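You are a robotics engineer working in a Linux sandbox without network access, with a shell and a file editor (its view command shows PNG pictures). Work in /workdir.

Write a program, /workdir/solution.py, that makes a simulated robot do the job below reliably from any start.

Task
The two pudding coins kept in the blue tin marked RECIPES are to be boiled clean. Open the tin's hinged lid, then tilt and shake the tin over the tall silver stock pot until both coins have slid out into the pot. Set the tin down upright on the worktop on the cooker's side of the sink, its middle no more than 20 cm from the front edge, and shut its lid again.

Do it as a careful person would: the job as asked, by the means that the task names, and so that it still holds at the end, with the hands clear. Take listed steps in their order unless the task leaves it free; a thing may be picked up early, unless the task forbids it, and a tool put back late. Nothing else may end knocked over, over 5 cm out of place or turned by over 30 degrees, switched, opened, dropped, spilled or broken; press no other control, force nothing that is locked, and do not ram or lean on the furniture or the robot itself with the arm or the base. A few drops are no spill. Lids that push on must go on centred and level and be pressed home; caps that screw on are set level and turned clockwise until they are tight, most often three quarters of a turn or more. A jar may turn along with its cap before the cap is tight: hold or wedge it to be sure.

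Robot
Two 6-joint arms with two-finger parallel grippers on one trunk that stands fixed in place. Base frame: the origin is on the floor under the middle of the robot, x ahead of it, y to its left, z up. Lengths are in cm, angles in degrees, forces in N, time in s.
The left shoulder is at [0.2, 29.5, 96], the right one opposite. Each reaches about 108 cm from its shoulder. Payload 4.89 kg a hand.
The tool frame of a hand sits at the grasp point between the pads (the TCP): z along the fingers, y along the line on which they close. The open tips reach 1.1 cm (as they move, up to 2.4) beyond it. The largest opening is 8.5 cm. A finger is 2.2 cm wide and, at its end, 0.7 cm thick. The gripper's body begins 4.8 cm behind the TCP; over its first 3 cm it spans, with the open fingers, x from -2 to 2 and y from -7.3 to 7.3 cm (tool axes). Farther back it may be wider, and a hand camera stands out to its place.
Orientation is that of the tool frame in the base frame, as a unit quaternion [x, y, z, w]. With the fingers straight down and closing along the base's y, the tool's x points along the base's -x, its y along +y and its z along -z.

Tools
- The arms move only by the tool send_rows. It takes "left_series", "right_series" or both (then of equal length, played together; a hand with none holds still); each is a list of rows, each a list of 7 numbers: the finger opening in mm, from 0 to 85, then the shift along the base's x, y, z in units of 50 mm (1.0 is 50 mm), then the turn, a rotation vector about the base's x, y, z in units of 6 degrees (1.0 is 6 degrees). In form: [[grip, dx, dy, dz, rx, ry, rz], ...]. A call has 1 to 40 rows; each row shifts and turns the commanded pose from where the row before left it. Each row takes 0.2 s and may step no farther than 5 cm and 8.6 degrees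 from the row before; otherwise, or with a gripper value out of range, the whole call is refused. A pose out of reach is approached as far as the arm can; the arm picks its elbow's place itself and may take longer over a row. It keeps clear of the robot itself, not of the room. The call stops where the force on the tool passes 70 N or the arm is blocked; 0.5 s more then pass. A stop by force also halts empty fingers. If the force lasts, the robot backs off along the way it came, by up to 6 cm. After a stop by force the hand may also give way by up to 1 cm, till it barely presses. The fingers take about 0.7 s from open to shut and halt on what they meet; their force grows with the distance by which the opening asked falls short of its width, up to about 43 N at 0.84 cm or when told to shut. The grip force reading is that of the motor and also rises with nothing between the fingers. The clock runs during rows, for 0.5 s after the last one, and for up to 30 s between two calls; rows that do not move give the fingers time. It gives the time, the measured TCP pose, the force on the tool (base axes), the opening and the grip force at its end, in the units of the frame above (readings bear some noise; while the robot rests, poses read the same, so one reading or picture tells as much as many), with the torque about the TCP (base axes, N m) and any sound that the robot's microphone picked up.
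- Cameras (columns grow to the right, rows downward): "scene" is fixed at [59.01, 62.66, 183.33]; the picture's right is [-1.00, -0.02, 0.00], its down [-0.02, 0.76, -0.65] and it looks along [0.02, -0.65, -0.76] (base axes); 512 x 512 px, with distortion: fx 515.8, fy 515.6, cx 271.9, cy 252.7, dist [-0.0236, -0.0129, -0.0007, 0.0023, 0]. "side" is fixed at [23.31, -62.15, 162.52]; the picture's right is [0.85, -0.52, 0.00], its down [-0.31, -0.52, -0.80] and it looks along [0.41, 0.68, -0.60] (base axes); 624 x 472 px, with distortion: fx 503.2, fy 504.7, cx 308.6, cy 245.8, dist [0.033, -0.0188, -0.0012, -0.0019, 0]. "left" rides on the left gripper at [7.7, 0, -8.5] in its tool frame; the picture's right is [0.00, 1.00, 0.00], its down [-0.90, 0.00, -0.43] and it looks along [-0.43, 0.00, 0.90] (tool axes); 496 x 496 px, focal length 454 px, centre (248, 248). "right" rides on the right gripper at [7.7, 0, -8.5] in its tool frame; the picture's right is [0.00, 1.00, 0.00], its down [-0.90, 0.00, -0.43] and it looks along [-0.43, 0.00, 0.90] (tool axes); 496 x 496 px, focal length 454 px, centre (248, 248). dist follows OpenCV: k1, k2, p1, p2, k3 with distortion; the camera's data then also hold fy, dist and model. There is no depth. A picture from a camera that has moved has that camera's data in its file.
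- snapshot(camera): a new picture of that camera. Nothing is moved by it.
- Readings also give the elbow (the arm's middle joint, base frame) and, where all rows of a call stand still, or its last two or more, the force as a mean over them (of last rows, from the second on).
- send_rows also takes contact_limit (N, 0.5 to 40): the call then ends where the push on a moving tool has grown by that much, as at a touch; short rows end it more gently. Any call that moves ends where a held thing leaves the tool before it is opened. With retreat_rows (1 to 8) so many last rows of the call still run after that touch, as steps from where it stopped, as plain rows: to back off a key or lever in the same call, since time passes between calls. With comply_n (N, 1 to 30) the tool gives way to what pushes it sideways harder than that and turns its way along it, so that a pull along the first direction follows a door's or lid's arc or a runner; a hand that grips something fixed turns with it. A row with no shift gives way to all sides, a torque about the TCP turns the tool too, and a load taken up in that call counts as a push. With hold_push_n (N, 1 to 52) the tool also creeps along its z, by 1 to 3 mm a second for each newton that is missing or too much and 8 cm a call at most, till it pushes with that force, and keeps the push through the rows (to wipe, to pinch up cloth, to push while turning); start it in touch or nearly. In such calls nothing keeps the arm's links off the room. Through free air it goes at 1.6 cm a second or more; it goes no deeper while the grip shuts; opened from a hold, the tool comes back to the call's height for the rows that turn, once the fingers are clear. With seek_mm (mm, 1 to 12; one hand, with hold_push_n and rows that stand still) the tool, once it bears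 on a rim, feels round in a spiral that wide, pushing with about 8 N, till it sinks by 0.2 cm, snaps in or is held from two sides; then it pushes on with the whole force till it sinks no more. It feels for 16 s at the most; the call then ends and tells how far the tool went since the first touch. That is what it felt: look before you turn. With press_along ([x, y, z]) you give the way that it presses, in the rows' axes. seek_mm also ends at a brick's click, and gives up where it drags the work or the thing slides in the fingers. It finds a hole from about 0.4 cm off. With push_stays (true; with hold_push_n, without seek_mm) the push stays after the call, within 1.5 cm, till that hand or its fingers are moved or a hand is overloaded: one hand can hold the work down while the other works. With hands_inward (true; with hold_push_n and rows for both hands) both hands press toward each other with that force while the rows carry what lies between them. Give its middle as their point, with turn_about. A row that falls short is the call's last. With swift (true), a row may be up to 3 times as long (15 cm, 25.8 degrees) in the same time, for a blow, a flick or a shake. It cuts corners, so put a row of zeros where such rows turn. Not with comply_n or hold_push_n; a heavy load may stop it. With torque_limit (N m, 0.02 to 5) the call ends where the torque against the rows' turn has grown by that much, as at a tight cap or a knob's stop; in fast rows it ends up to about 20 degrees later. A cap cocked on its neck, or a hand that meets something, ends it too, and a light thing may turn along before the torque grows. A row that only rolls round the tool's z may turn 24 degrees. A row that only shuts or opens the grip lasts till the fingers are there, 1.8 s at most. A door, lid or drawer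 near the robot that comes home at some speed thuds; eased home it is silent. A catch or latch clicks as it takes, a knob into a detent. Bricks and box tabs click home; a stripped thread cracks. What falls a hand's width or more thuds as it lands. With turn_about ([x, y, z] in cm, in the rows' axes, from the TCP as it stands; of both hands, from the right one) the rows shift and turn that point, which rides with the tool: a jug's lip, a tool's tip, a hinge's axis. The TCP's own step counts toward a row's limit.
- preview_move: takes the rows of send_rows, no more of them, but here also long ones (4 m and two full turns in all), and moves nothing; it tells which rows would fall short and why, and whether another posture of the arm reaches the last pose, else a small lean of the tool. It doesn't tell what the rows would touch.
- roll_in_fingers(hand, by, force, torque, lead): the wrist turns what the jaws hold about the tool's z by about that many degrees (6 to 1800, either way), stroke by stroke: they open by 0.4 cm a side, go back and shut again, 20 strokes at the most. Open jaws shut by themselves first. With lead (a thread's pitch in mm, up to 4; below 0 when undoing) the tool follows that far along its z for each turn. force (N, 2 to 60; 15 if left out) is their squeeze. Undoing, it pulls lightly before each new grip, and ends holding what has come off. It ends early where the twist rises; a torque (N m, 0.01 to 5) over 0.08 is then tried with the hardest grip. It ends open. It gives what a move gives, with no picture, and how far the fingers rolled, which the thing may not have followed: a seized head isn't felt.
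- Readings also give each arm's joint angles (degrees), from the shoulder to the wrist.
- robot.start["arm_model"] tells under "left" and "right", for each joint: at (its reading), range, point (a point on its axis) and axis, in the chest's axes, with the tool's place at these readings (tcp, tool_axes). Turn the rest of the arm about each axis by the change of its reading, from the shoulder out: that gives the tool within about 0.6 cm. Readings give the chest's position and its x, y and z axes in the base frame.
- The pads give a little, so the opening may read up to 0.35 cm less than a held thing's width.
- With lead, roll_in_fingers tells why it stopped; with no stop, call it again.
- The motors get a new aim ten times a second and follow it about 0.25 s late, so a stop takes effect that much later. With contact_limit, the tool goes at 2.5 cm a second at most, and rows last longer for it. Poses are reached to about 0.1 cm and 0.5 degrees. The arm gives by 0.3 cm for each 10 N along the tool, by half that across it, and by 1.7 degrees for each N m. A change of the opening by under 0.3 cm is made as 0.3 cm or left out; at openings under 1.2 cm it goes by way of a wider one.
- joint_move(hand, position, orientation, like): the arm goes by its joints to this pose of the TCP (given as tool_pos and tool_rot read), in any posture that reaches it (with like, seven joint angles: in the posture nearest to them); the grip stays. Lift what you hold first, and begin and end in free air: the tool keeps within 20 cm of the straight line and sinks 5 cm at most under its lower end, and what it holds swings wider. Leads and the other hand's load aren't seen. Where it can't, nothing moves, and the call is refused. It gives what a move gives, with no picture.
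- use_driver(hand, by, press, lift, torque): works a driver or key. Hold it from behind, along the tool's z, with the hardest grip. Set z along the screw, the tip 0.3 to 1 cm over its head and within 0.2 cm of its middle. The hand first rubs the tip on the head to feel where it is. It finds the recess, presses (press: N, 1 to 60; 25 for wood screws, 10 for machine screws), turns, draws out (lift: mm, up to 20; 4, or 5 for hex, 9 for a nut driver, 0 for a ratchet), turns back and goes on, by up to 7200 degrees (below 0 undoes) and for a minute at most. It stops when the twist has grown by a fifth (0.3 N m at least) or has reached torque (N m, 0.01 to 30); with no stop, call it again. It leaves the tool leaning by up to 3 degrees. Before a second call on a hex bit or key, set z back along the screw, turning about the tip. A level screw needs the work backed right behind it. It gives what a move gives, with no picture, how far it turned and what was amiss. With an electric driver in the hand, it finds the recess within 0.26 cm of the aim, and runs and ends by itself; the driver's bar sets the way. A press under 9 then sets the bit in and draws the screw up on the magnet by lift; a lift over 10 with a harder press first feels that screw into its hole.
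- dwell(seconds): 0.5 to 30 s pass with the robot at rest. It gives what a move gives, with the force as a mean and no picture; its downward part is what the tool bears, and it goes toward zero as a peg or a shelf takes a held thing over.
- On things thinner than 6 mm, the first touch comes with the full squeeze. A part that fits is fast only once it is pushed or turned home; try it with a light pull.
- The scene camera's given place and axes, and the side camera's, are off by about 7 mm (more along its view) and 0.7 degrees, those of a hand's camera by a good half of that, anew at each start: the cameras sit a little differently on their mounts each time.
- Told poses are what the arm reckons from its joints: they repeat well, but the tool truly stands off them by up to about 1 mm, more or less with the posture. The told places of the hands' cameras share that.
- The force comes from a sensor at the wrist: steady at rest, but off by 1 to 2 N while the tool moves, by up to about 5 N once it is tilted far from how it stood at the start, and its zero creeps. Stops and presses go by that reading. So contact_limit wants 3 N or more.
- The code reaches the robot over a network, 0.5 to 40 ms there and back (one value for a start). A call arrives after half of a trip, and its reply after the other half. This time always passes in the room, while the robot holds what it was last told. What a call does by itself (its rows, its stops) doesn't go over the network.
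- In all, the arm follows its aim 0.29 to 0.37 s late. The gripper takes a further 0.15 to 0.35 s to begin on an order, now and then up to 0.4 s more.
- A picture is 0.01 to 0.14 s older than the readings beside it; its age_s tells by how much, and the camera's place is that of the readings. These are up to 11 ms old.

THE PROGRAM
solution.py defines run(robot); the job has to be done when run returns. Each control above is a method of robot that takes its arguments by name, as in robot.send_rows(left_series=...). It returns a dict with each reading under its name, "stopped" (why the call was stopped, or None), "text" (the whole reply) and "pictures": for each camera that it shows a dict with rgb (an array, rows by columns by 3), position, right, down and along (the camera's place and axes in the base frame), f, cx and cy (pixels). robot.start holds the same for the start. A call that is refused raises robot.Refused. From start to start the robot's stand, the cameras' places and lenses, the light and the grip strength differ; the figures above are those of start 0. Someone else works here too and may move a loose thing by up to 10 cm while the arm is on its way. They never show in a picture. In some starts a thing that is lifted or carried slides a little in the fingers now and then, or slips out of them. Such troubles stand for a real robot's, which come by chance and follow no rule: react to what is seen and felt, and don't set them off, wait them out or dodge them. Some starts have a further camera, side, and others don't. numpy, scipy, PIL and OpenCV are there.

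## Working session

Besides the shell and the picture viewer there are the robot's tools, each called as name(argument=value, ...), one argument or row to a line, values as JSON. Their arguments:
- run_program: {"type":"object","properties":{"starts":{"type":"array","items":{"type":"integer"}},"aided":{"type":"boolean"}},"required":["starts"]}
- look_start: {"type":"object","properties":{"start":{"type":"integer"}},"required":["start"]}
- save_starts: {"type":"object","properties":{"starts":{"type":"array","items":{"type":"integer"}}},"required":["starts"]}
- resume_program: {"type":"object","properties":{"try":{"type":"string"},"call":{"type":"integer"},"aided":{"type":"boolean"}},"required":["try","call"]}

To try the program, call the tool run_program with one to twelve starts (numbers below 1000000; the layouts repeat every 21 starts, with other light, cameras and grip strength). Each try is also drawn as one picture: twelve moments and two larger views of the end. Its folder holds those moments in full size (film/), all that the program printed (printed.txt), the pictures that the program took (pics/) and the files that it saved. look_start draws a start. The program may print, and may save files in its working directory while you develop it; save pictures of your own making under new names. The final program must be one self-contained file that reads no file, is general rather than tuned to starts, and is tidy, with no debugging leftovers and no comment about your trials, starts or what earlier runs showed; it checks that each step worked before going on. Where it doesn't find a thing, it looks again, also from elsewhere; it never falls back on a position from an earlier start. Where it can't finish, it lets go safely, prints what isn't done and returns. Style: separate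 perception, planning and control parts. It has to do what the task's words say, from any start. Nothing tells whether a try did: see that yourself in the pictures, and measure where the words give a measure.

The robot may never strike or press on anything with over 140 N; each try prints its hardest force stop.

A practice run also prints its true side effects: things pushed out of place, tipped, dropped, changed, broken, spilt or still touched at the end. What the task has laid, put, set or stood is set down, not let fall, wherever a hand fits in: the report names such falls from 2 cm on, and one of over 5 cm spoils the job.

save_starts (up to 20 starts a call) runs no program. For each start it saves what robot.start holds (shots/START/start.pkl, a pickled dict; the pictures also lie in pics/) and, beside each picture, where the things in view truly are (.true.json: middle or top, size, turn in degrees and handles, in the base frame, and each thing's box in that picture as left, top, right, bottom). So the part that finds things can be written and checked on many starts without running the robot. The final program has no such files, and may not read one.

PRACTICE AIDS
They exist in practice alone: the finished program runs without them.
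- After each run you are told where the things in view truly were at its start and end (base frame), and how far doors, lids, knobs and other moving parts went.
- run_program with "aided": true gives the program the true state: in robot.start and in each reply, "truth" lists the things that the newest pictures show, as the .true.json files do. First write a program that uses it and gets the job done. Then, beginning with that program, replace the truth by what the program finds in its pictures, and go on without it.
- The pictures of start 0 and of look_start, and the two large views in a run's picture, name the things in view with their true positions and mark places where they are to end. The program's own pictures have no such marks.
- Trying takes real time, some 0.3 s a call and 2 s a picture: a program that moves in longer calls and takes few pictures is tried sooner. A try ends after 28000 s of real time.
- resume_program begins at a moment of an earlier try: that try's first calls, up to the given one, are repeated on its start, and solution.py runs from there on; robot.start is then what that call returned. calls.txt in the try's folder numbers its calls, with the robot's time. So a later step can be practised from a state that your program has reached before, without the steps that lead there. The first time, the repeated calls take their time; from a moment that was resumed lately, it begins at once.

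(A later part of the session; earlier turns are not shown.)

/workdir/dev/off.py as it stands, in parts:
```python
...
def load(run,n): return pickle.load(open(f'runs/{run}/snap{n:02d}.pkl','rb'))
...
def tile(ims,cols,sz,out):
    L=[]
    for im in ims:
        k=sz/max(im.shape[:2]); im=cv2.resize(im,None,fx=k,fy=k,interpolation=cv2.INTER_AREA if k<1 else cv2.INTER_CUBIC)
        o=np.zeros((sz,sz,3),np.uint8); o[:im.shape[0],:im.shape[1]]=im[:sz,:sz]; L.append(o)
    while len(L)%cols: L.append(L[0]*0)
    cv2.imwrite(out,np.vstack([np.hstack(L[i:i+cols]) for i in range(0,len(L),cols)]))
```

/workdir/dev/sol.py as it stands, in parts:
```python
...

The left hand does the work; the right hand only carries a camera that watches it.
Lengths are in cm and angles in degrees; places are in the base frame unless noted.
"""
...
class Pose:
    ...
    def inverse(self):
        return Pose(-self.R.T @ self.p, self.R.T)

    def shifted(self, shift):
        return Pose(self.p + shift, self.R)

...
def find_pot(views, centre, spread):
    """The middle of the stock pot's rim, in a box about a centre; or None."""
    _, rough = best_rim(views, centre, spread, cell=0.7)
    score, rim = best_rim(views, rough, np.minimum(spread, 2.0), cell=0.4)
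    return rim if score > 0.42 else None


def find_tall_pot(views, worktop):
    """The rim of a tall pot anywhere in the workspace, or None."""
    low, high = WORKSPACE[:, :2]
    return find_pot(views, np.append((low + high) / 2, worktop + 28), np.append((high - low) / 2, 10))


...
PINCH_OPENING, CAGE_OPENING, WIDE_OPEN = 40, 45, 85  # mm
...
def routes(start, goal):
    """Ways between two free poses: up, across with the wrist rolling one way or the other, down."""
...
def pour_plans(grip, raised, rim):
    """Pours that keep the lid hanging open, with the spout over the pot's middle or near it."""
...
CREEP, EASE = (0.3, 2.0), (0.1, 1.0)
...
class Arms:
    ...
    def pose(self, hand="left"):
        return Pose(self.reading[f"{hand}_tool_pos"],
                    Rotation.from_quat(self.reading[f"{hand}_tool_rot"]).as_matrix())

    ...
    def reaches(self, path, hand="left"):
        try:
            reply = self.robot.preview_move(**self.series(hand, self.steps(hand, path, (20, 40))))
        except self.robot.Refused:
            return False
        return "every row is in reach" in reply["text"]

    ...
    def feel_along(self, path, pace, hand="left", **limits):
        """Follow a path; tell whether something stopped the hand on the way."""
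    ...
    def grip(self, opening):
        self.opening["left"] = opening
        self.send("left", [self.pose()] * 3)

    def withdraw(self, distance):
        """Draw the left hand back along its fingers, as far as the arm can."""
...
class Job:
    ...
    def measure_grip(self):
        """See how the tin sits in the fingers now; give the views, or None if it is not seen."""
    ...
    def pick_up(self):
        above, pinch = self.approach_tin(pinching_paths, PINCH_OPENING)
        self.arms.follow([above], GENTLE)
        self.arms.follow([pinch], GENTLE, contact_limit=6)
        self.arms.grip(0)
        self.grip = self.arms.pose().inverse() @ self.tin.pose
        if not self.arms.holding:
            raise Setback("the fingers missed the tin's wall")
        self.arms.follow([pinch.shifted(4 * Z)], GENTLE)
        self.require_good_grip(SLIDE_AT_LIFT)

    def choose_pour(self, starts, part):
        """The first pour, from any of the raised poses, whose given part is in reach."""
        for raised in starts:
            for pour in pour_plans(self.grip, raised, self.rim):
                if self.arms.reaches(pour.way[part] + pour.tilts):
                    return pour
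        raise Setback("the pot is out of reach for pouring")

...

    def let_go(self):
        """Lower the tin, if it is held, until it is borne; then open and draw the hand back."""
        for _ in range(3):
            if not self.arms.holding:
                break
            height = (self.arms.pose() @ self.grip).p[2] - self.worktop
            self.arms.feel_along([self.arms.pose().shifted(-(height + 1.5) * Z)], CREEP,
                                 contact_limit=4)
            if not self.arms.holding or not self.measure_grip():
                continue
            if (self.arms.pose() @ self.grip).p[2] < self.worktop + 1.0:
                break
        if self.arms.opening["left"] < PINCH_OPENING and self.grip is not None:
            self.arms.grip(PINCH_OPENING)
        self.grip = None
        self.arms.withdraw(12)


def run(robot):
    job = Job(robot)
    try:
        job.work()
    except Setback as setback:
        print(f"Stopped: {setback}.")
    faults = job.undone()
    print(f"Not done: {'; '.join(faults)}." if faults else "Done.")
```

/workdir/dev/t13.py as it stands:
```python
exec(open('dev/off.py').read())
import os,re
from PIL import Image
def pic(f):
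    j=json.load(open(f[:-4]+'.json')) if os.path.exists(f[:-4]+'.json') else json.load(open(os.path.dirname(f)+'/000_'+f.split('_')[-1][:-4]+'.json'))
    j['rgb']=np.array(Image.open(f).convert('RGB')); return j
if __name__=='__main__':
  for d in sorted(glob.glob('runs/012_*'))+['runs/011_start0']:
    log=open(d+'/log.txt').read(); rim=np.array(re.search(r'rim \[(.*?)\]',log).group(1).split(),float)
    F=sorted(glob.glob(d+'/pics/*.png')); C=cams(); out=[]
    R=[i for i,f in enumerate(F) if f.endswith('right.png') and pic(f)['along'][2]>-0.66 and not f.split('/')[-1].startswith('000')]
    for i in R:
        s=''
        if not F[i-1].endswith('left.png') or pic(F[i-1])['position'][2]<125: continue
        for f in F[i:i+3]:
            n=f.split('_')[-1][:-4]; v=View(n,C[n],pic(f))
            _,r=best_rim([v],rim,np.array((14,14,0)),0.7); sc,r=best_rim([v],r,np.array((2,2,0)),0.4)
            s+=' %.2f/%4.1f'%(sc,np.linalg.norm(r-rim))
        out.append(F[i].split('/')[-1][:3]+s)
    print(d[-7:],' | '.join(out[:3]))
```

```bash
cd /workdir; cat > dev/potpics.py <<'EOF'
# montage of the last look into the pot of each run given
exec(open('dev/t13.py').read().split("if __name__")[0])
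ims=[]
for d in sorted(sum([glob.glob('runs/%s*'%a) for a in sys.argv[1:]],[]),key=lambda s:(s[:8],int(s.split('start')[1]))):
    F=[f for f in sorted(glob.glob(d+'/pics/*left.png'))[1:] if (lambda j:j['position'][2]>140 and j['position'][1]>5 and j['along'][2]<-0.9)(json.load(open(f[:-4]+'.json')))]
    im=cv2.imread(F[-1])[120:450,83:413].copy(); cv2.putText(im,d.split('start')[1]+' '+F[-1].split('/')[-1][:3],(4,18),0,0.6,(0,0,255),2); ims.append(im)
tile(ims,4,300,'v/pots.png')
EOF
python dev/potpics.py 018
```

```text
(no output)
```

View /workdir/v/pots.png

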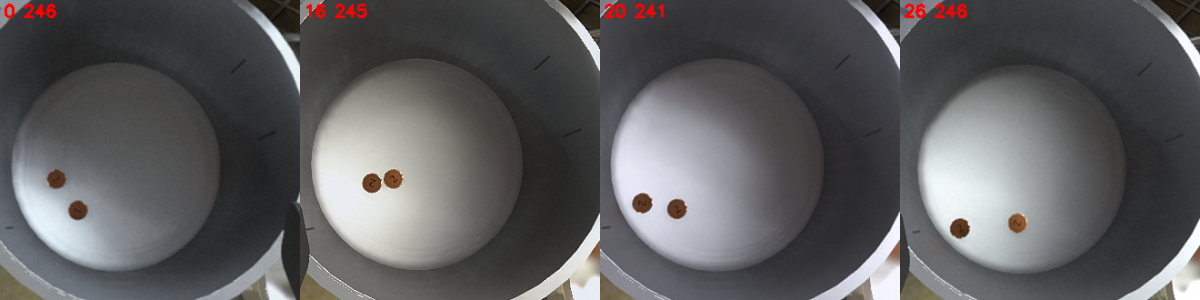

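```bash
cd /workdir; python -m pyflakes dev/sol.py 2>&1 | head; awk 'length>100{print FILENAME": "FNR": "length}' dev/sol.py; sed -n '/^# =* planning/,/^class Eyes/p' dev/sol.py
```

```text
python3.13: No module named pyflakes
dev/sol.py: 390: 102
dev/sol.py: 438: 102
dev/sol.py: 550: 101
dev/sol.py: 677: 102
# =================================================================================== planning

CAMERA_ON_TOP, CAMERA_ASIDE, CAMERA_BELOW = 0, -90, 180  # rolls of the hand
HAND_CAMERA = Pose((7.7, 0, -8.5), rotation(-25.6 * Y))  # in the tool frame; looks along its z
PINCH_OPENING, CAGE_OPENING, WIDE_OPEN = 40, 45, 85  # mm
# The hand's pitch at the shut and at the open lid, and the fingertip's distance from the hinge there.
CAGE_STYLES = ((28, 70), 9.5), ((42, 70), 9.5), ((35, 60), 8.8)
PINCH_PITCH = 65
PINCH_POINT = np.array([1.0, 8.35, 4.3])  # on the left short wall, in the tin's frame
SPOUT = np.array([5.0, -8.0, TIN_HEIGHT])  # the corner of the tin that the coins leave by
RIM_CLEARANCE = 3.8
TRAVEL_HEIGHT = WORKSPACE[1, 2] + 13
EDGE_DISTANCES = 7.5, 17.0  # of the tin's middle from the front edge, well within the 20 cm allowed


def aim(azimuth, pitch, roll):
    """The orientation whose z points that way, pitched down from level, and is rolled about it."""
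    level = np.column_stack([Z, -Y, X])
    return rotation(Z * azimuth) @ rotation(Y * pitch) @ level @ rotation(Z * roll)


def look_poses(target, azimuth, pitch, distance, roll):
    """The hand's poses that have its camera look at a target: as asked, then from near there."""
    return [Pose(target, aim(azimuth + swing, pitch - lower, roll)).backed(distance)
            @ HAND_CAMERA.inverse() for lower in (0, 6, 12) for swing in (0, 20, -20, -40)]


def overhead_poses(tin, back=0.0):
    """The hand's poses for looking down on the tin, clear of its open lid."""
    return look_poses(tin.middle + (0.5 - back, 0, 1.5), 0, 82, 35, CAMERA_ON_TOP)


def pot_poses(rim, side):
    """The hand's poses for seeing the pot's rim and all of its floor, from one of three sides."""
    azimuth, roll = ((-10, -35), (30, 0), (-60, -35))[side]
    return look_poses(rim, azimuth, 74, 32, roll)


def watch_poses(tin, target):
    """The right hand's poses for watching a target from high up beside the tin."""
    x, y, z = sight = target - (tin.middle + (-18, -34, 52))
    azimuth, pitch = np.degrees([np.arctan2(y, x), np.arctan2(-z, np.hypot(x, y))])
    return look_poses(target, azimuth, pitch, np.linalg.norm(sight), CAMERA_BELOW)[::4]


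def scan_poses(strip):
    """High poses from which the left camera sees one of three strips of the workspace."""
    x, _, z = WORKSPACE.mean(axis=0)
    y, azimuth = ((30, 10), (0, -10), (-30, -35))[strip]
    return look_poses((x, y, z), azimuth, 58, 60, CAMERA_ASIDE)


def routes(start, goal):
    """Ways between two free poses: up, across with the wrist rolling one way or the other, down."""
    axis = np.cross(Z, start.R.T @ goal.R @ Z)
    sine, cosine = np.linalg.norm(axis), start.R[:, 2] @ goal.R[:, 2]
    swing = axis * np.degrees(np.arctan2(sine, cosine)) / (sine + 1e-9)
    roll = rotation_vector((start.R @ rotation(swing)).T @ goal.R)[2]
    level = min(max(start.p[2], goal.p[2]), TRAVEL_HEIGHT)
    for detour in ((0, 0), (-8, 2), (0, 10)):
        ends = [pose.p if pose.p[2] >= level else np.append(pose.p[:2] + detour, level)
                for pose in (start, goal)]
        for turn in (roll, roll - np.copysign(360, roll)):
            yield [Pose((1 - f) * ends[0] + f * ends[1],
                        start.R @ rotation(f * swing) @ rotation(f * turn * Z))
                   for f in np.linspace(0, 1, 5)] + [goal]


def lid_point(angle, radius):
    """A point in the plane of the lid when it stands at an angle, in the tin's frame."""
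    return HINGE + rotation(Y * angle) @ (-radius * X)


def opening_paths(tin):
    """Paths from before the tin on which the shut fingertips lift the lid by its catch."""
    angles = np.arange(0, 101, 10)
    radii = np.interp(angles, (0, 10, 50), (11.9, 11.7, 10.3))
    tips = [(-10, 0, 13), (-9.5, 0, 5), (-6.3, 0, 5), *map(lid_point, angles, radii)]
    tips.append(lid_point(80, radii[-1]))
    hands = [aim(skew, pitch, CAMERA_ON_TOP)
             for skew, pitch in product((0, -15, 15, -30), (35, 50))]
    return [[tin.pose @ Pose(tip - hand @ (1.1, 0, 2.3), hand) for tip in tips] for hand in hands]


def shutting_paths(tin):
    """Paths from over the open lid that take its edge between the parted fingers and lower it.

    Of the last four poses, two ease the lid home and two take the hand back and up.
    """
    paths = []
    for skew, (pitches, depth) in product((0, -15, -30), CAGE_STYLES):
        path = []
        for angle in (*np.linspace(98, 3, 13), 0, -6):
            hand = aim(skew, np.interp(angle, (0, 98), pitches), CAMERA_ASIDE)
            tip = lid_point(angle, np.interp(angle, (0, 20, 65), (12.1, 11.6, depth)))
            path.append(tin.pose @ Pose(tip - hand @ (0, -CAGE_OPENING / 20, 2.0), hand))
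        above = tin.pose @ Pose((-10, 0, 24), aim(skew, 55, CAMERA_ASIDE))
        paths.append([path[0].backed(7), *path, path[-1].backed(4), above])
    return paths


def pinch_pose(tin):
    """The hand's pose with the tin's left wall between the fingers."""
    return tin.pose @ Pose(PINCH_POINT, aim(0, PINCH_PITCH, CAMERA_BELOW))


def pinching_paths(tin):
    """The path from over the open tin down to its left wall."""
    return [[pinch_pose(tin).backed(distance) for distance in (12, 8, 0)]]


def slide(grip):
    """How far the tin (its pose in the tool frame) has slid and turned in the fingers."""
    return grip.inverse().gap_to(pinch_pose(Tin(Pose(), OPEN)))


def above_rim(grip, hand, place, point, rim):
    """The hand's pose that has a point of the tin over a place, and all of the tin above the rim."""
    tin = Pose(R=hand) @ grip
    lowest = (tin @ np.vstack(Tin(tin, OPEN).parts()))[:, 2].min()
    return Pose(np.append(place[:2] - (tin @ point)[:2], rim[2] + RIM_CLEARANCE - lowest), hand)


def raised_poses(grip, spot, rim):
    """Poses that hold the tin over its spot, higher than the pot, leaning a little to its hinge."""
    hand = aim(0, PINCH_PITCH + 5, CAMERA_BELOW)
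    return [above_rim(grip, hand, spot.p + shift, np.zeros(3), rim)
            for shift in ((0, 0, 0), (-3, 6, 0), (-6, 12, 0))]


@dataclass(frozen=True)
class Pour:
    """The way from the raised tin to over the pot, and the poses that tip it further."""
    way: list
    tilts: list


def pour_plans(grip, raised, rim):
    """Pours that keep the lid hanging open, with the spout over the pot's middle or near it."""
    roll = 124
    for shift, azimuth in (((1.5, 1.5, 0), -25), ((-2, 1.5, 0), -20), ((-5, 2, 0), -10),
                           ((-5, -3, 0), 0)):
        def tipped(pitch, share=1.0):
            hand = aim(share * azimuth, pitch, CAMERA_BELOW + share * roll)
            return above_rim(grip, hand, rim + shift, SPOUT, rim)

        entry = tipped(24)
        way = [raised]
        for share in np.linspace(0, 1, 9)[1:]:
            pose = tipped(np.interp(share, np.linspace(0, 1, 5), (70, 60, 42, 29, 24)), share)
            pose.p[:2] = (raised.p + share * (entry.p - raised.p))[:2]
            way.append(pose)
        yield Pour(way, [tipped(pitch) for pitch in range(15, -26, -5)])


def shake_path(pose, grip, times):
    """Quick strokes along the axis of the tin's mouth."""
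    return [pose.shifted(-2.5 * (pose @ grip).R[:, 2]), pose] * times


def resting_place(tin, edge):
    """Where the tin stands, shifted if need be to a proper distance from the front edge."""
    distance = edge.distance(tin.middle)
    return tin.pose.shifted((np.clip(distance, *EDGE_DISTANCES) - distance) * edge.inward)


# ==================================================================================== control

# The most that one row may shift and turn.
BRISK, STEADY, TIPPING, GENTLE = (4.0, 7.0), (2.5, 5.0), (2.0, 2.5), (1.0, 3.0)
CREEP, EASE = (0.3, 2.0), (0.1, 1.0)
# The slide and turn of the tin in the fingers at which it is set down to be gripped anew.
SLIDE_AT_LIFT, SLIDE_OVER_POT = (1.8, 10.0), (3.2, 15.0)
MAX_ROUNDS, MAX_LIFTS, MAX_POURS = 18, 6, 3


class Setback(Exception):
    """A step did not go as planned."""


class Arms:
    """Moves the hands along paths of poses and makes sure that they got there."""

    def __init__(self, robot):
        self.robot, self.reading = robot, robot.start
        self.opening = {"left": WIDE_OPEN, "right": WIDE_OPEN}
        self.thuds = 0

    def pose(self, hand="left"):
        return Pose(self.reading[f"{hand}_tool_pos"],
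                    Rotation.from_quat(self.reading[f"{hand}_tool_rot"]).as_matrix())

    @property
    def holding(self):
        """Whether the left fingers are told to shut and something keeps them apart."""
        return self.opening["left"] == 0 and self.reading["left_opening"] > 0.12

    def steps(self, hand, path, pace):
        steps = [self.pose(hand)]
        for goal in path:
            here = steps[-1]
            shift, turn = here.step_to(goal)
            count = max(1, int(np.ceil(np.max(here.gap_to(goal) / pace) - 0.1)))
            steps += [Pose(here.p + f * shift, rotation(f * turn) @ here.R)
                      for f in np.arange(1, count + 1) / count]
        return steps[1:]

    def series(self, hand, steps):
        moves = (here.step_to(there) for here, there in zip([self.pose(hand)] + steps, steps))
        return {f"{hand}_series": [[self.opening[hand], *(shift / 5).tolist(), *(turn / 6).tolist()]
                                   for shift, turn in moves]}

    def reaches(self, path, hand="left"):
        try:
            reply = self.robot.preview_move(**self.series(hand, self.steps(hand, path, (20, 40))))
        except self.robot.Refused:
            return False
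        return "every row is in reach" in reply["text"]

    def send(self, hand, steps, **limits):
        """Play one row for each step and a last one at rest; tell whether the call was stopped."""
        try:
            self.reading = self.robot.send_rows(**self.series(hand, steps + steps[-1:]), **limits)
        except self.robot.Refused as refusal:
            raise Setback(f"a move was refused ({refusal})") from refusal
        self.thuds += self.reading["text"].count("thud")
        return bool(self.reading["stopped"])

    def feel_along(self, path, pace, hand="left", **limits):
        """Follow a path; tell whether something stopped the hand on the way."""
        while path:
            steps = self.steps(hand, path, pace)
            steps, path = steps[:39], steps[39:]
            if self.send(hand, steps, **limits):
                return True
            if np.any(self.pose(hand).gap_to(steps[-1]) > (1.0, 4.0)):
                raise Setback(f"the {hand} hand fell short of its aim")
        return False

    def follow(self, path, pace, hand="left", **limits):
        if self.feel_along(path, pace, hand, **limits):
            raise Setback(f"the {hand} hand was stopped ({self.reading['stopped']})")

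    def approach(self, paths, hand="left", opening=WIDE_OPEN):
        """Take the empty hand to the start of the first path in its reach; give that path's index."""
        for index, path in enumerate(paths):
            for route in routes(self.pose(hand), path[0]):
                if self.reaches(route + path[1:], hand):
                    self.opening[hand] = opening
                    self.follow(route, BRISK, hand)
                    return index
        raise Setback(f"a pose is out of the {hand} hand's reach")

    def travel(self, goals, hand="left"):
        """Take the empty hand to the first of some poses that is in its reach."""
        self.approach([[goal] for goal in goals], hand)

    def retrace(self, path):
        """Go back to the start of a path from wherever the left hand is on it."""
        nearest = np.argmin([self.pose().gap_to(pose) @ (1, 0.3) for pose in path])
        self.follow(path[nearest::-1], STEADY)

    def grip(self, opening):
        self.opening["left"] = opening
        self.send("left", [self.pose()] * 3)

    def withdraw(self, distance):
        """Draw the left hand back along its fingers, as far as the arm can."""
        for share in (1.0, 0.6, 0.3):
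            path = [self.pose().backed(share * distance)]
            if self.reaches(path):
                self.follow(path, STEADY)
                return


class Eyes:
```

```bash
cd /workdir; python - <<'EOF'
s=open('dev/sol.py').read()
def rep(a,b,n=1):
    global s
    assert s.count(a)==n,(a,s.count(a)); s=s.replace(a,b)
rep('''    return find_pot(views, np.append((low + high) / 2, worktop + 28), np.append((high - low) / 2, 10))
''','''    centre, spread = np.append((low + high) / 2, worktop + 28), np.append((high - low) / 2, 10)
    return find_pot(views, centre, spread)
''')
rep('''# The hand's pitch at the shut and at the open lid, and the fingertip's distance from the hinge there.
''','''# The hand's pitches at the shut and the open lid, and how near the hinge it takes the open lid.
''')
rep('''"""Poses that hold the tin over its spot, higher than the pot, leaning a little to its hinge."""''','''"""Poses that hold the tin over its spot, above the pot's rim, leaning a little to its hinge."""''')
rep('''"""Take the empty hand to the start of the first path in its reach; give that path's index."""''','''"""Take the empty hand to the start of the first path in its reach; give its index."""''')
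rep('''"""The hand's pose that has a point of the tin over a place, and all of the tin above the rim."""''','''"""The hand's pose with a point of the tin over a place, and all of the tin above the rim."""''')
rep('''EDGE_DISTANCES = 7.5, 17.0  # of the tin's middle from the front edge, well within the 20 cm allowed
''','''EDGE_DISTANCES = 7.5, 17.0  # of the tin's middle from the front edge; 20 is the most allowed
''')
rep('''def routes(start, goal):''','''def routes(start, goal):''')
rep('''The left hand does the work; the right hand only carries a camera that watches it.
''','''The left hand does the work; the right hand only carries a camera that watches it. The tin goes
back on the stretch of worktop that it was taken from, which it shares with the pot.
''')
old=s[s.index("    def let_go(self):"):s.index("def run(robot)")]
new='''    def lower_until_borne(self):
        """Lower the held tin to a touch, and go on if the pictures show it still in the air."""
        for _ in range(3):
            if not self.arms.holding:
                return
            hand = self.arms.pose()
            height = (hand @ self.grip).p[2] - self.worktop
            self.arms.feel_along([hand.shifted(-(height + 1.5) * Z)], CREEP, contact_limit=4)
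            if (self.arms.holding and self.measure_grip()
                    and (self.arms.pose() @ self.grip).p[2] < self.worktop + 1.0):
                return

    def let_go(self):
        """Release the tin, if it is held, once it is borne; then draw the hand back."""
        if self.grip is not None:
            self.lower_until_borne()
            self.arms.grip(PINCH_OPENING)
            self.grip = None
        self.arms.withdraw(12)


'''
s=s.replace(old,new)
rep('''        self.grip = self.arms.pose().inverse() @ self.tin.pose
        if not self.arms.holding:''','''        self.grip = self.arms.pose().inverse() @ self.tin.pose
        if not self.arms.holding:''')
open('dev/sol.py','w').write(s)
EOF
awk 'length>100{print FILENAME": "FNR": "length}' dev/sol.py; sed -n '/^class Eyes/,$p' dev/sol.py
```

```text
class Eyes:
    """Takes the pictures and keeps what is known about the cameras' mounts."""

    def __init__(self, robot):
        self.robot = robot
        self.mounts = {name: Mount(Pose(), 0.4 if name in ("left", "right") else 0.7)
                       for name in robot.start["pictures"]}

    def first_views(self):
        return [View(name, self.mounts[name], picture)
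                for name, picture in self.robot.start["pictures"].items()]

    def view(self, name):
        return View(name, self.mounts[name], self.robot.snapshot(camera=name)["pictures"][name])

    def views(self):
        """A view from each camera: the left one, the right one, then the fixed ones."""
        return [self.view(name) for name in dict.fromkeys(["left", "right", *self.mounts])]

    def adopt(self, offsets):
        for name, mount in self.mounts.items():
            mount.offset = offsets[name]
            mount.slack *= 0.25 if name == "left" else 0.5


class Job:
    """Looks at the tin, does the step that its state calls for, and looks again."""

    def __init__(self, robot):
        self.arms, self.eyes = Arms(robot), Eyes(robot)
        self.tin = self.worktop = self.edge = self.rim = self.grip = None
        self.coins_left, self.coins_in_pot = COINS, 0  # in the pot: None while a count is due
        self.lifts = self.pours = 0

    def work(self):
        self.survey()
        for _ in range(MAX_ROUNDS):
            self.inspect_tin()
            step = self.next_step()
            if step is None:
                return
            try:
                step()
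            except Setback as setback:
                print(f"Setback: {setback}.")
                self.let_go()
        self.inspect_tin()

    def next_step(self):
        if self.rim is None:
            return self.locate_pot
        if self.coins_in_pot is None:
            return self.count_pot
        if self.must_pour or not self.well_placed:
            return self.open_lid if self.tin.lid == SHUT else self.handle_tin
        return self.shut_lid if self.tin.lid == OPEN else None

    @property
    def must_pour(self):
        missing = self.coins_left > 0 or self.coins_in_pot < COINS
        return missing and self.pours < MAX_POURS and self.lifts < MAX_LIFTS

    @property
    def well_placed(self):
        return (self.tin is not None and self.edge is not None
                and TIN_HALF_DEPTH < self.edge.distance(self.tin.middle) < EDGE_DISTANCES[1] + 2)

    def undone(self):
        """What the last looks do not show as done."""
        in_pot = self.coins_in_pot or 0
        checks = {f"only {in_pot} of the {COINS} coins were seen in the pot": in_pot >= COINS,
                  "the tin was not seen upright near the front edge": self.well_placed,
                  "the lid was not seen shut": self.tin is not None and self.tin.lid == SHUT}
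        return [fault for fault, done in checks.items() if not done]

    # ---- looking

    def scan(self, find, name):
        """Look over the workspace from one place after another until `find` gives a result."""
        earlier = []
        for strip in range(3):
            self.arms.travel(scan_poses(strip))
            views = self.eyes.views()
            found = find(views + earlier, self.worktop)
            if found is not None:
                return found
            earlier.append(views[0])
        raise Setback(f"the {name} was not found")

    def watch(self, target):
        """Turn the right hand's camera to a target, unless it looks there already."""
        poses = watch_poses(self.tin, target)
        if np.any(self.arms.pose("right").gap_to(poses[0]) > (4, 6)):
            self.arms.travel(poses, "right")

    def survey(self):
        first = self.eyes.first_views()
        self.tin = find_tin(first) or self.scan(find_tin, "tin")
        self.calibrate()
        self.locate_edge()
        self.locate_pot(find_tall_pot(first, self.worktop))

    def calibrate(self):
        """See the tin with the left camera rolled three ways; that fixes it and the mounts."""
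        for _ in range(3):
            self.watch(self.tin.middle)
            before = self.eyes.view("right")
            close = []
            for azimuth, pitch, roll in ((-10, 55, CAMERA_BELOW), (-20, 70, CAMERA_ASIDE)):
                self.arms.travel(look_poses(self.tin.middle, azimuth, pitch, 38, roll))
                close.append(self.eyes.view("left"))
            self.arms.travel(overhead_poses(self.tin))
            views = self.eyes.views()
            self.tin = find_tin(views) or self.scan(find_tin, "tin")
            then, now = (fit_tin([view], self.tin, ON_WORKTOP).tin for view in (before, views[1]))
            fit = fit_tin(close + views, self.tin, ANY_HEIGHT)
            if then.pose.gap_to(now.pose)[0] < 0.5 and min(fit.support[:3]) > 0.55:
                self.eyes.adopt(fit.offsets)
                self.tin, self.worktop = fit.tin, fit.tin.pose.p[2]
                return
        raise Setback("the views of the tin do not agree")

    def locate_edge(self):
        for back in (0, 8, 16):
            if back:
                self.arms.travel(overhead_poses(self.tin, back))
            self.edge = find_front_edge(self.eyes.view("left"), self.tin.pose.p)
            if self.edge is not None:
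                return
        raise Setback("the worktop's front edge was not found")

    def locate_pot(self, hint=None):
        """Measure the pot's rim from above."""
        for side in range(3):
            hint = self.scan(find_tall_pot, "stock pot") if hint is None else hint
            self.arms.travel(pot_poses(hint, side))
            hint = find_pot([self.eyes.view("left")], hint, (12, 12, 7))
            if hint is not None:
                self.rim = hint
                return
        raise Setback("the stock pot's rim was not found")

    def inspect_tin(self):
        """Look down on the tin: where it stands, how its lid is and what is left in it."""
        for _ in range(4):
            aimed = self.tin
            self.watch(aimed.middle)
            self.arms.travel(overhead_poses(aimed))
            views = self.eyes.views()
            self.tin = None
            self.tin = (find_tin(views, self.worktop, aimed.middle)
                        or self.scan(find_tin, "upright tin"))
            if self.tin.pose.gap_to(aimed.pose)[0] < 2:
                if self.pours and self.tin.lid == OPEN:
                    self.coins_left = coins_in_tin(views[0], self.tin)
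                return
        raise Setback("the tin is not where it was seen")

    def approach_tin(self, plan, opening):
        """Go to the start of a planned path and see that the tin is still there; give the rest."""
        choice = self.arms.approach(plan(self.tin), opening=opening)
        tin = find_tin(self.eyes.views(), self.worktop, self.tin.middle)
        if tin is None:
            raise Setback("the tin was lost from sight")
        known, self.tin = self.tin, tin
        if tin.lid != known.lid or np.any(tin.pose.gap_to(known.pose) > (1.0, 5.0)):
            raise Setback("the tin has moved")
        return plan(tin)[choice][1:]

    def measure_grip(self):
        """See how the tin sits in the fingers now; give the views, or None if it is not seen."""
        if not self.arms.holding:
            raise Setback("the tin is not in the fingers")
        hand, views = self.arms.pose(), self.eyes.views()
        seen = find_held_tin(views, hand @ self.grip)
        if seen is None:
            return None
        self.grip = hand.inverse() @ seen
        return views

    def require_good_grip(self, most_slide):
        views = self.measure_grip()
        if views is None or np.any(slide(self.grip) > most_slide):
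            raise Setback("the tin does not sit well in the fingers")
        return views

    def count_pot(self):
        """Look into the pot, from further sides if not both coins show."""
        self.coins_in_pot = 0
        for side in range(3):
            self.arms.travel(pot_poses(self.rim, side))
            view = self.eyes.view("left")
            rim = find_pot([view], self.rim, (12, 12, 0))
            self.rim = self.rim if rim is None else rim
            self.coins_in_pot = max(self.coins_in_pot, coins_in_pot(view, self.rim))
            if self.coins_in_pot + self.coins_left >= COINS:
                return

    # ---- the lid

    def open_lid(self):
        self.arms.follow(self.approach_tin(opening_paths, 0), GENTLE, contact_limit=15)

    def shut_lid(self):
        path = self.approach_tin(shutting_paths, CAGE_OPENING)
        self.arms.follow(path[:1], GENTLE, contact_limit=6)
        self.arms.follow(path[1:-4], GENTLE, contact_limit=15)
        self.arms.follow(path[-4:-2], EASE)
        self.arms.follow(path[-2:], STEADY)

    # ---- the tin in the hand

    def handle_tin(self):
        """Pick the open tin up, pour if there are coins in it, and set it down."""
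        spot = resting_place(self.tin, self.edge)
        self.pick_up()
        try:
            if self.must_pour:
                self.pour(spot)
        finally:
            self.lifts += 1
            if self.arms.holding:
                self.set_down(spot)

    def pick_up(self):
        above, pinch = self.approach_tin(pinching_paths, PINCH_OPENING)
        self.arms.follow([above], GENTLE)
        self.arms.follow([pinch], GENTLE, contact_limit=6)
        self.arms.grip(0)
        self.grip = self.arms.pose().inverse() @ self.tin.pose
        if not self.arms.holding:
            raise Setback("the fingers missed the tin's wall")
        self.arms.follow([pinch.shifted(4 * Z)], GENTLE)
        self.require_good_grip(SLIDE_AT_LIFT)

    def choose_pour(self, starts, part):
        """The first pour, from any of the raised poses, whose given part is in reach."""
        for raised in starts:
            for pour in pour_plans(self.grip, raised, self.rim):
                if self.arms.reaches(pour.way[part] + pour.tilts):
                    return pour
        raise Setback("the pot is out of reach for pouring")

    def pour(self, spot):
        raised = self.choose_pour(raised_poses(self.grip, spot, self.rim), slice(None)).way[0]
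        self.arms.follow([raised], STEADY)
        self.watch((self.rim + (raised @ self.grip).p) / 2 + 5 * Z)
        self.require_good_grip(SLIDE_AT_LIFT)
        pour = self.choose_pour([raised], slice(None))
        try:
            self.arms.follow(pour.way[1:], STEADY)
            self.track_pot(self.require_good_grip(SLIDE_OVER_POT)[1:])
            pour = self.choose_pour([raised], slice(-1, None))
            self.arms.follow(pour.way[-1:], TIPPING)
            self.tip_out(pour.tilts)
        finally:
            self.arms.retrace(pour.way + pour.tilts)

    def track_pot(self, views):
        """Make sure that the pot is under the tin, and follow it if it has been moved."""
        for view in views:
            rim = find_pot([view], self.rim, (14, 14, 0))
            if rim is not None:
                self.rim = rim if np.linalg.norm(rim - self.rim) > 2.5 else self.rim
                return
        self.rim = None
        raise Setback("the pot was lost from sight")

    def tip_out(self, tilts):
        """Tilt and shake, and shake on while fewer coins were heard to land than the tin held."""
        self.pours, self.coins_in_pot, self.arms.thuds = self.pours + 1, None, 0
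        for stage in (tilts[:3], tilts[3:]):
            self.arms.follow(stage, TIPPING)
            self.arms.follow(shake_path(stage[-1], self.grip, 3), BRISK)
        for _ in range(2):
            if self.arms.thuds < self.coins_left and self.arms.holding:
                self.arms.follow(shake_path(tilts[-1], self.grip, 5), BRISK)

    def set_down(self, spot):
        """Lower the tin until the worktop bears it, then let go."""
        self.measure_grip()
        self.arms.follow([spot.shifted(5 * Z) @ self.grip.inverse()], STEADY)
        self.watch(Tin(spot, OPEN).middle)
        self.measure_grip()
        self.arms.follow([spot.shifted(2.5 * Z) @ self.grip.inverse()], GENTLE, contact_limit=5)
        self.tin = Tin(spot, OPEN)
        self.let_go()

    def lower_until_borne(self):
        """Lower the held tin to a touch, and go on if the pictures show it still in the air."""
        for _ in range(3):
            if not self.arms.holding:
                return
            hand = self.arms.pose()
            height = (hand @ self.grip).p[2] - self.worktop
            self.arms.feel_along([hand.shifted(-(height + 1.5) * Z)], CREEP, contact_limit=4)
            if (self.arms.holding and self.measure_grip()
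                    and (self.arms.pose() @ self.grip).p[2] < self.worktop + 1.0):
                return

    def let_go(self):
        """Release the tin, if it is held, once it is borne; then draw the hand back."""
        if self.grip is not None:
            self.lower_until_borne()
            self.arms.grip(PINCH_OPENING)
            self.grip = None
        self.arms.withdraw(12)


def run(robot):
    job = Job(robot)
    try:
        job.work()
    except Setback as setback:
        print(f"Stopped: {setback}.")
    faults = job.undone()
    print(f"Not done: {'; '.join(faults)}." if faults else "Done.")
```

```bash
cd /workdir; python - <<'EOF'
s=open('dev/sol.py').read()
def rep(a,b,n=1):
    global s
    assert s.count(a)==n,(a,s.count(a)); s=s.replace(a,b)
rep('''    def choose_pour(self, starts, part):
        """The first pour, from any of the raised poses, whose given part is in reach."""
        for raised in starts:
            for pour in pour_plans(self.grip, raised, self.rim):
                if self.arms.reaches(pour.way[part] + pour.tilts):
''','''    def choose_pour(self, starts, over_pot=False):
        """The first pour, from any of the raised poses, whose remaining part is in reach."""
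        for raised in starts:
            for pour in pour_plans(self.grip, raised, self.rim):
                if self.arms.reaches((pour.way[-1:] if over_pot else pour.way) + pour.tilts):
''')
rep("self.rim), slice(None)).way[0]","self.rim)).way[0]")
rep("self.choose_pour([raised], slice(None))","self.choose_pour([raised])")
rep("self.choose_pour([raised], slice(-1, None))","self.choose_pour([raised], over_pot=True)")
open('dev/sol.py','w').write(s)
EOF
cp dev/sol.py solution.py; python -c "import solution"; rm -rf __pycache__
```

```text
(no output)
```

run_program(
  starts=[100,101,102,103,104,105,106,107,108,109,110,111],
)

```text
start 100: the program ran to its end; ended at 411 s after 304 calls; force stops 0; side effects: none; picture: runs/019_start100/film.png
truly, at the start (base frame, cm): recipes tin lid middle [50.8, -15.0, 97.8], turned to -0.0 degrees (shut 0.0, open 105.0); recipes tin middle [51.0, -15.0, 93.7], turned -90.0 degrees; stock pot middle [76.0, 17.8, 104.7], turned -46.0 degrees; sink bench top [51.0, -7.0, 90.0], turned -90.0 degrees
truly, at the end (base frame, cm): recipes tin lid middle [50.8, -14.7, 97.8], turned to -0.0 degrees (shut 0.0, open 105.0); recipes tin middle [51.0, -14.7, 93.7], turned -89.0 degrees; stock pot middle [76.0, 17.8, 104.7], turned -46.0 degrees; steel pan middle [74.5, -11.3, 95.6], turned -90.0 degrees; dinner plate middle [74.3, -11.6, 91.2], turned -90.0 degrees; spoon middle [67.8, -30.0, 90.4], turned -28.0 degrees
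truly, parts that move: recipes tin lid turns from 0 (shut) to 105 (open) degrees: -0 at the start, -0 to 105 on the way, -0 at the end; back right ring dial turns from 0 (shut) to 210 (open) degrees: 0 at the start, 0 to 0 on the way, 0 at the end; front right ring dial turns from 0 (shut) to 210 (open) degrees: 0 at the start, 0 to 0 on the way, 0 at the end
Not done: only 1 of the 2 coins were seen in the pot.

start 101: the program ran to its end; ended at 170 s after 126 calls; force stops 0; side effects: none; picture: runs/019_start101/film.png
truly, at the start (base frame, cm): recipes tin lid middle [55.8, -15.0, 97.8], turned to -0.0 degrees (shut 0.0, open 105.0); recipes tin middle [56.0, -15.0, 93.7], turned -90.0 degrees; stock pot middle [81.0, 17.8, 104.7], turned -46.0 degrees; sink bench top [56.0, -7.0, 90.0], turned -90.0 degrees
truly, at the end (base frame, cm): recipes tin lid middle [55.7, -15.1, 97.8], turned to -0.0 degrees (shut 0.0, open 105.0); recipes tin middle [55.9, -15.1, 93.7], turned -90.0 degrees; stock pot middle [81.0, 17.8, 104.7], turned -46.0 degrees; coin middle [77.0, 12.0, 93.6], turned 15.0 degrees; sink bench top [56.0, -7.0, 90.0], turned -90.0 degrees; steel pan middle [79.5, -11.3, 95.6], turned -90.0 degrees; dinner plate middle [79.3, -11.6, 91.2], turned -90.0 degrees; spoon middle [72.8, -30.0, 90.4], turned -28.0 degrees
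truly, parts that move: recipes tin lid turns from 0 (shut) to 105 (open) degrees: -0 at the start, -0 to 105 on the way, -0 at the end; back right ring dial turns from 0 (shut) to 210 (open) degrees: 0 at the start, 0 to 0 on the way, 0 at the end
Done.

start 102: the program ran to its end; ended at 166 s after 127 calls; force stops 0; side effects: none; picture: runs/019_start102/film.png
truly, at the start (base frame, cm): recipes tin lid middle [50.8, -15.0, 97.8], turned to -0.0 degrees (shut 0.0, open 105.0); recipes tin middle [51.0, -15.0, 93.7], turned -90.0 degrees; stock pot middle [76.0, 17.8, 104.7], turned -46.0 degrees; sink bench top [51.0, -7.0, 90.0], turned -90.0 degrees
truly, at the end (base frame, cm): recipes tin lid middle [51.0, -15.0, 97.8], turned to -0.0 degrees (shut 0.0, open 105.0); recipes tin middle [51.3, -15.0, 93.7], turned -90.0 degrees; stock pot middle [76.0, 17.8, 104.7], turned -46.0 degrees; coin middle [77.8, 20.0, 93.6], turned -62.0 degrees; coin middle [72.8, 15.5, 93.6], turned -121.0 degrees; sink bench top [51.0, -7.0, 90.0], turned -90.0 degrees; steel pan middle [74.5, -11.3, 95.6], turned -90.0 degrees; dinner plate middle [74.3, -11.6, 91.2], turned -90.0 degrees; spoon middle [67.8, -30.0, 90.4], turned -28.0 degrees
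truly, parts that move: recipes tin lid turns from 0 (shut) to 105 (open) degrees: -0 at the start, -0 to 105 on the way, -0 at the end; back right ring dial turns from 0 (shut) to 210 (open) degrees: 0 at the start, 0 to 0 on the way, 0 at the end
Done.

start 103: the program ran to its end; ended at 170 s after 127 calls; force stops 0; side effects: none; picture: runs/019_start103/film.png
truly, at the start (base frame, cm): recipes tin lid middle [55.8, -15.0, 97.8], turned to -0.0 degrees (shut 0.0, open 105.0); recipes tin middle [56.0, -15.0, 93.7], turned -90.0 degrees; stock pot middle [81.0, 17.8, 104.7], turned -46.0 degrees; sink bench top [56.0, -7.0, 90.0], turned -90.0 degrees
truly, at the end (base frame, cm): recipes tin lid middle [55.7, -14.9, 97.8], turned to -0.0 degrees (shut 0.0, open 105.0); recipes tin middle [55.9, -14.9, 93.7], turned -90.0 degrees; stock pot middle [81.0, 17.8, 104.7], turned -46.0 degrees; sink bench top [56.0, -7.0, 90.0], turned -90.0 degrees; steel pan middle [79.5, -11.3, 95.6], turned -90.0 degrees; dinner plate middle [79.3, -11.6, 91.2], turned -90.0 degrees; spoon middle [72.8, -30.0, 90.4], turned -28.0 degrees
truly, parts that move: recipes tin lid turns from 0 (shut) to 105 (open) degrees: -0 at the start, -0 to 105 on the way, -0 at the end; back right ring dial turns from 0 (shut) to 210 (open) degrees: 0 at the start, 0 to 0 on the way, 0 at the end
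Done.

start 104: the program ran to its end; ended at 168 s after 127 calls; force stops 0; side effects: none; picture: runs/019_start104/film.png
truly, at the start (base frame, cm): recipes tin lid middle [55.8, -15.0, 97.8], turned to -0.0 degrees (shut 0.0, open 105.0); recipes tin middle [56.0, -15.0, 93.7], turned -90.0 degrees; stock pot middle [81.0, 17.8, 104.7], turned -46.0 degrees; sink bench top [56.0, -7.0, 90.0], turned -90.0 degrees
truly, at the end (base frame, cm): recipes tin lid middle [55.6, -14.9, 97.8], turned to -0.0 degrees (shut 0.0, open 105.0); recipes tin middle [55.8, -14.9, 93.7], turned -90.0 degrees; stock pot middle [81.0, 17.8, 104.7], turned -46.0 degrees; sink bench top [56.0, -7.0, 90.0], turned -90.0 degrees; steel pan middle [79.5, -11.3, 95.6], turned -90.0 degrees; dinner plate middle [79.3, -11.6, 91.2], turned -90.0 degrees; spoon middle [72.8, -30.0, 90.4], turned -28.0 degrees
truly, parts that move: recipes tin lid turns from 0 (shut) to 105 (open) degrees: -0 at the start, -0 to 105 on the way, -0 at the end; back right ring dial turns from 0 (shut) to 210 (open) degrees: 0 at the start, 0 to 0 on the way, 0 at the end
Done.

start 105: the program ran to its end; ended at 172 s after 135 calls; force stops 0; side effects: none; picture: runs/019_start105/film.png
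truly, at the start (base frame, cm): recipes tin lid middle [60.8, -15.0, 97.8], turned to -0.0 degrees (shut 0.0, open 105.0); recipes tin middle [61.0, -15.0, 93.7], turned -90.0 degrees; stock pot middle [86.0, 17.8, 104.7], turned -46.0 degrees; sink bench top [61.0, -7.0, 90.0], turned -90.0 degrees
truly, at the end (base frame, cm): recipes tin lid middle [63.3, -10.6, 97.8], turned to -0.0 degrees (shut 0.0, open 105.0); recipes tin middle [63.5, -10.6, 93.7], turned -89.0 degrees; stock pot middle [86.0, 17.8, 104.7], turned -46.0 degrees; steel pan middle [84.5, -11.3, 95.6], turned -90.0 degrees; dinner plate middle [84.3, -11.6, 91.2], turned -90.0 degrees; spoon middle [77.8, -30.0, 90.4], turned -28.0 degrees
truly, parts that move: recipes tin lid turns from 0 (shut) to 105 (open) degrees: -0 at the start, -0 to 105 on the way, -0 at the end; back right ring dial turns from 0 (shut) to 210 (open) degrees: 0 at the start, 0 to 0 on the way, 0 at the end
Done.

start 106: the program ran to its end; ended at 165 s after 127 calls; force stops 0; side effects: none; picture: runs/019_start106/film.png
truly, at the start (base frame, cm): recipes tin lid middle [50.8, -15.0, 97.8], turned to -0.0 degrees (shut 0.0, open 105.0); recipes tin middle [51.0, -15.0, 93.7], turned -90.0 degrees; stock pot middle [76.0, 17.8, 104.7], turned -46.0 degrees; sink bench top [51.0, -7.0, 90.0], turned -90.0 degrees
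truly, at the end (base frame, cm): recipes tin lid middle [50.9, -15.0, 97.8], turned to -0.0 degrees (shut 0.0, open 105.0); recipes tin middle [51.1, -15.0, 93.7], turned -90.0 degrees; stock pot middle [76.0, 17.8, 104.7], turned -46.0 degrees; coin middle [74.2, 24.5, 93.6], turned -132.0 degrees; sink bench top [51.0, -7.0, 90.0], turned -90.0 degrees; steel pan middle [74.5, -11.3, 95.6], turned -90.0 degrees; dinner plate middle [74.3, -11.6, 91.2], turned -90.0 degrees; spoon middle [67.8, -30.0, 90.4], turned -28.0 degrees
truly, parts that move: recipes tin lid turns from 0 (shut) to 105 (open) degrees: -0 at the start, -0 to 105 on the way, -0 at the end; back right ring dial turns from 0 (shut) to 210 (open) degrees: 0 at the start, 0 to 0 on the way, 0 at the end
Done.

start 107: the program ran to its end; ended at 170 s after 127 calls; force stops 0; side effects: none; picture: runs/019_start107/film.png
truly, at the start (base frame, cm): recipes tin lid middle [55.8, -15.0, 97.8], turned to -0.0 degrees (shut 0.0, open 105.0); recipes tin middle [56.0, -15.0, 93.7], turned -90.0 degrees; stock pot middle [81.0, 17.8, 104.7], turned -46.0 degrees; sink bench top [56.0, -7.0, 90.0], turned -90.0 degrees
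truly, at the end (base frame, cm): recipes tin lid middle [55.7, -15.1, 97.8], turned to -0.0 degrees (shut 0.0, open 105.0); recipes tin middle [55.9, -15.1, 93.7], turned -90.0 degrees; stock pot middle [81.0, 17.8, 104.7], turned -46.0 degrees; sink bench top [56.0, -7.0, 90.0], turned -90.0 degrees; steel pan middle [79.5, -11.3, 95.6], turned -90.0 degrees; dinner plate middle [79.3, -11.6, 91.2], turned -90.0 degrees; spoon middle [72.8, -30.0, 90.4], turned -28.0 degrees
truly, parts that move: recipes tin lid turns from 0 (shut) to 105 (open) degrees: -0 at the start, -0 to 105 on the way, -0 at the end; back right ring dial turns from 0 (shut) to 210 (open) degrees: 0 at the start, 0 to 0 on the way, 0 at the end
Done.

start 108: the program ran to its end; ended at 206 s after 166 calls; force stops 0; side effects: none; picture: runs/019_start108/film.png
truly, at the start (base frame, cm): recipes tin lid middle [60.8, -15.0, 97.8], turned to -0.0 degrees (shut 0.0, open 105.0); recipes tin middle [61.0, -15.0, 93.7], turned -90.0 degrees; stock pot middle [86.0, 17.8, 104.7], turned -46.0 degrees; sink bench top [61.0, -7.0, 90.0], turned -90.0 degrees
truly, at the end (base frame, cm): recipes tin lid middle [62.9, -6.7, 97.8], turned to -0.0 degrees (shut 0.0, open 105.0); recipes tin middle [63.1, -6.6, 93.7], turned -82.0 degrees; stock pot middle [86.0, 17.8, 104.7], turned -46.0 degrees; coin middle [86.6, 11.5, 93.6], turned 151.0 degrees; coin middle [83.6, 7.1, 93.6], turned 38.0 degrees; steel pan middle [84.5, -11.3, 95.6], turned -90.0 degrees; dinner plate middle [84.3, -11.6, 91.2], turned -90.0 degrees; spoon middle [77.8, -30.0, 90.4], turned -28.0 degrees; dinner plate middle [84.5, 15.2, 91.9], turned -90.0 degrees; dinner plate middle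 [84.5, 15.2, 91.2], turned -90.0 degrees
truly, parts that move: recipes tin lid turns from 0 (shut) to 105 (open) degrees: -0 at the start, -0 to 105 on the way, -0 at the end; back right ring dial turns from 0 (shut) to 210 (open) degrees: 0 at the start, 0 to 0 on the way, 0 at the end
Setback: the tin does not sit well in the fingers.
Done.

start 109: the program ran to its end; ended at 168 s after 128 calls; force stops 0; side effects: none; picture: runs/019_start109/film.png
truly, at the start (base frame, cm): recipes tin lid middle [50.8, -15.0, 97.8], turned to -0.0 degrees (shut 0.0, open 105.0); recipes tin middle [51.0, -15.0, 93.7], turned -90.0 degrees; stock pot middle [76.0, 17.8, 104.7], turned -46.0 degrees; sink bench top [51.0, -7.0, 90.0], turned -90.0 degrees
truly, at the end (base frame, cm): recipes tin lid middle [50.9, -14.9, 97.8], turned to -0.0 degrees (shut 0.0, open 105.0); recipes tin middle [51.1, -14.9, 93.7], turned -89.0 degrees; stock pot middle [76.0, 17.8, 104.7], turned -46.0 degrees; sink bench top [51.0, -7.0, 90.0], turned -90.0 degrees; steel pan middle [74.5, -11.3, 95.6], turned -90.0 degrees; dinner plate middle [74.3, -11.6, 91.2], turned -90.0 degrees; spoon middle [67.8, -30.0, 90.4], turned -28.0 degrees
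truly, parts that move: recipes tin lid turns from 0 (shut) to 105 (open) degrees: -0 at the start, -0 to 105 on the way, -0 at the end; back right ring dial turns from 0 (shut) to 210 (open) degrees: 0 at the start, 0 to 0 on the way, 0 at the end
Done.

start 110: the program ran to its end; ended at 171 s after 126 calls; force stops 0; side effects: none; picture: runs/019_start110/film.png
truly, at the start (base frame, cm): recipes tin lid middle [55.8, -15.0, 97.8], turned to -0.0 degrees (shut 0.0, open 105.0); recipes tin middle [56.0, -15.0, 93.7], turned -90.0 degrees; stock pot middle [81.0, 17.8, 104.7], turned -46.0 degrees; sink bench top [56.0, -7.0, 90.0], turned -90.0 degrees
truly, at the end (base frame, cm): recipes tin lid middle [55.9, -14.9, 97.8], turned to -0.0 degrees (shut 0.0, open 105.0); recipes tin middle [56.1, -14.9, 93.7], turned -90.0 degrees; stock pot middle [81.0, 17.8, 104.7], turned -46.0 degrees; sink bench top [56.0, -7.0, 90.0], turned -90.0 degrees; steel pan middle [79.5, -11.3, 95.6], turned -90.0 degrees; dinner plate middle [79.3, -11.6, 91.2], turned -90.0 degrees; spoon middle [72.8, -30.0, 90.4], turned -28.0 degrees
truly, parts that move: recipes tin lid turns from 0 (shut) to 105 (open) degrees: -0 at the start, -0 to 105 on the way, -0 at the end; back right ring dial turns from 0 (shut) to 210 (open) degrees: 0 at the start, 0 to 0 on the way, 0 at the end
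Done.

start 111: the program ran to its end; ended at 405 s after 302 calls; force stops 0; side effects: none; picture: runs/019_start111/film.png
truly, at the start (base frame, cm): recipes tin lid middle [60.8, -15.0, 97.8], turned to -0.0 degrees (shut 0.0, open 105.0); recipes tin middle [61.0, -15.0, 93.7], turned -90.0 degrees; stock pot middle [86.0, 17.8, 104.7], turned -46.0 degrees; sink bench top [61.0, -7.0, 90.0], turned -90.0 degrees
truly, at the end (base frame, cm): recipes tin lid middle [61.2, -14.6, 97.8], turned to -0.0 degrees (shut 0.0, open 105.0); recipes tin middle [61.4, -14.6, 93.7], turned -89.0 degrees; stock pot middle [86.0, 17.8, 104.7], turned -46.0 degrees; sink bench top [61.0, -7.0, 90.0], turned -90.0 degrees; steel pan middle [84.5, -11.3, 95.6], turned -90.0 degrees; dinner plate middle [84.3, -11.6, 91.2], turned -90.0 degrees; spoon middle [77.8, -30.0, 90.4], turned -28.0 degrees
truly, parts that move: recipes tin lid turns from 0 (shut) to 105 (open) degrees: -0 at the start, -0 to 105 on the way, -0 at the end; back right ring dial turns from 0 (shut) to 210 (open) degrees: 0 at the start, 0 to 0 on the way, 0 at the end; front right ring dial turns from 0 (shut) to 210 (open) degrees: 0 at the start, 0 to 0 on the way, 0 at the end
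Not done: only 1 of the 2 coins were seen in the pot.
```

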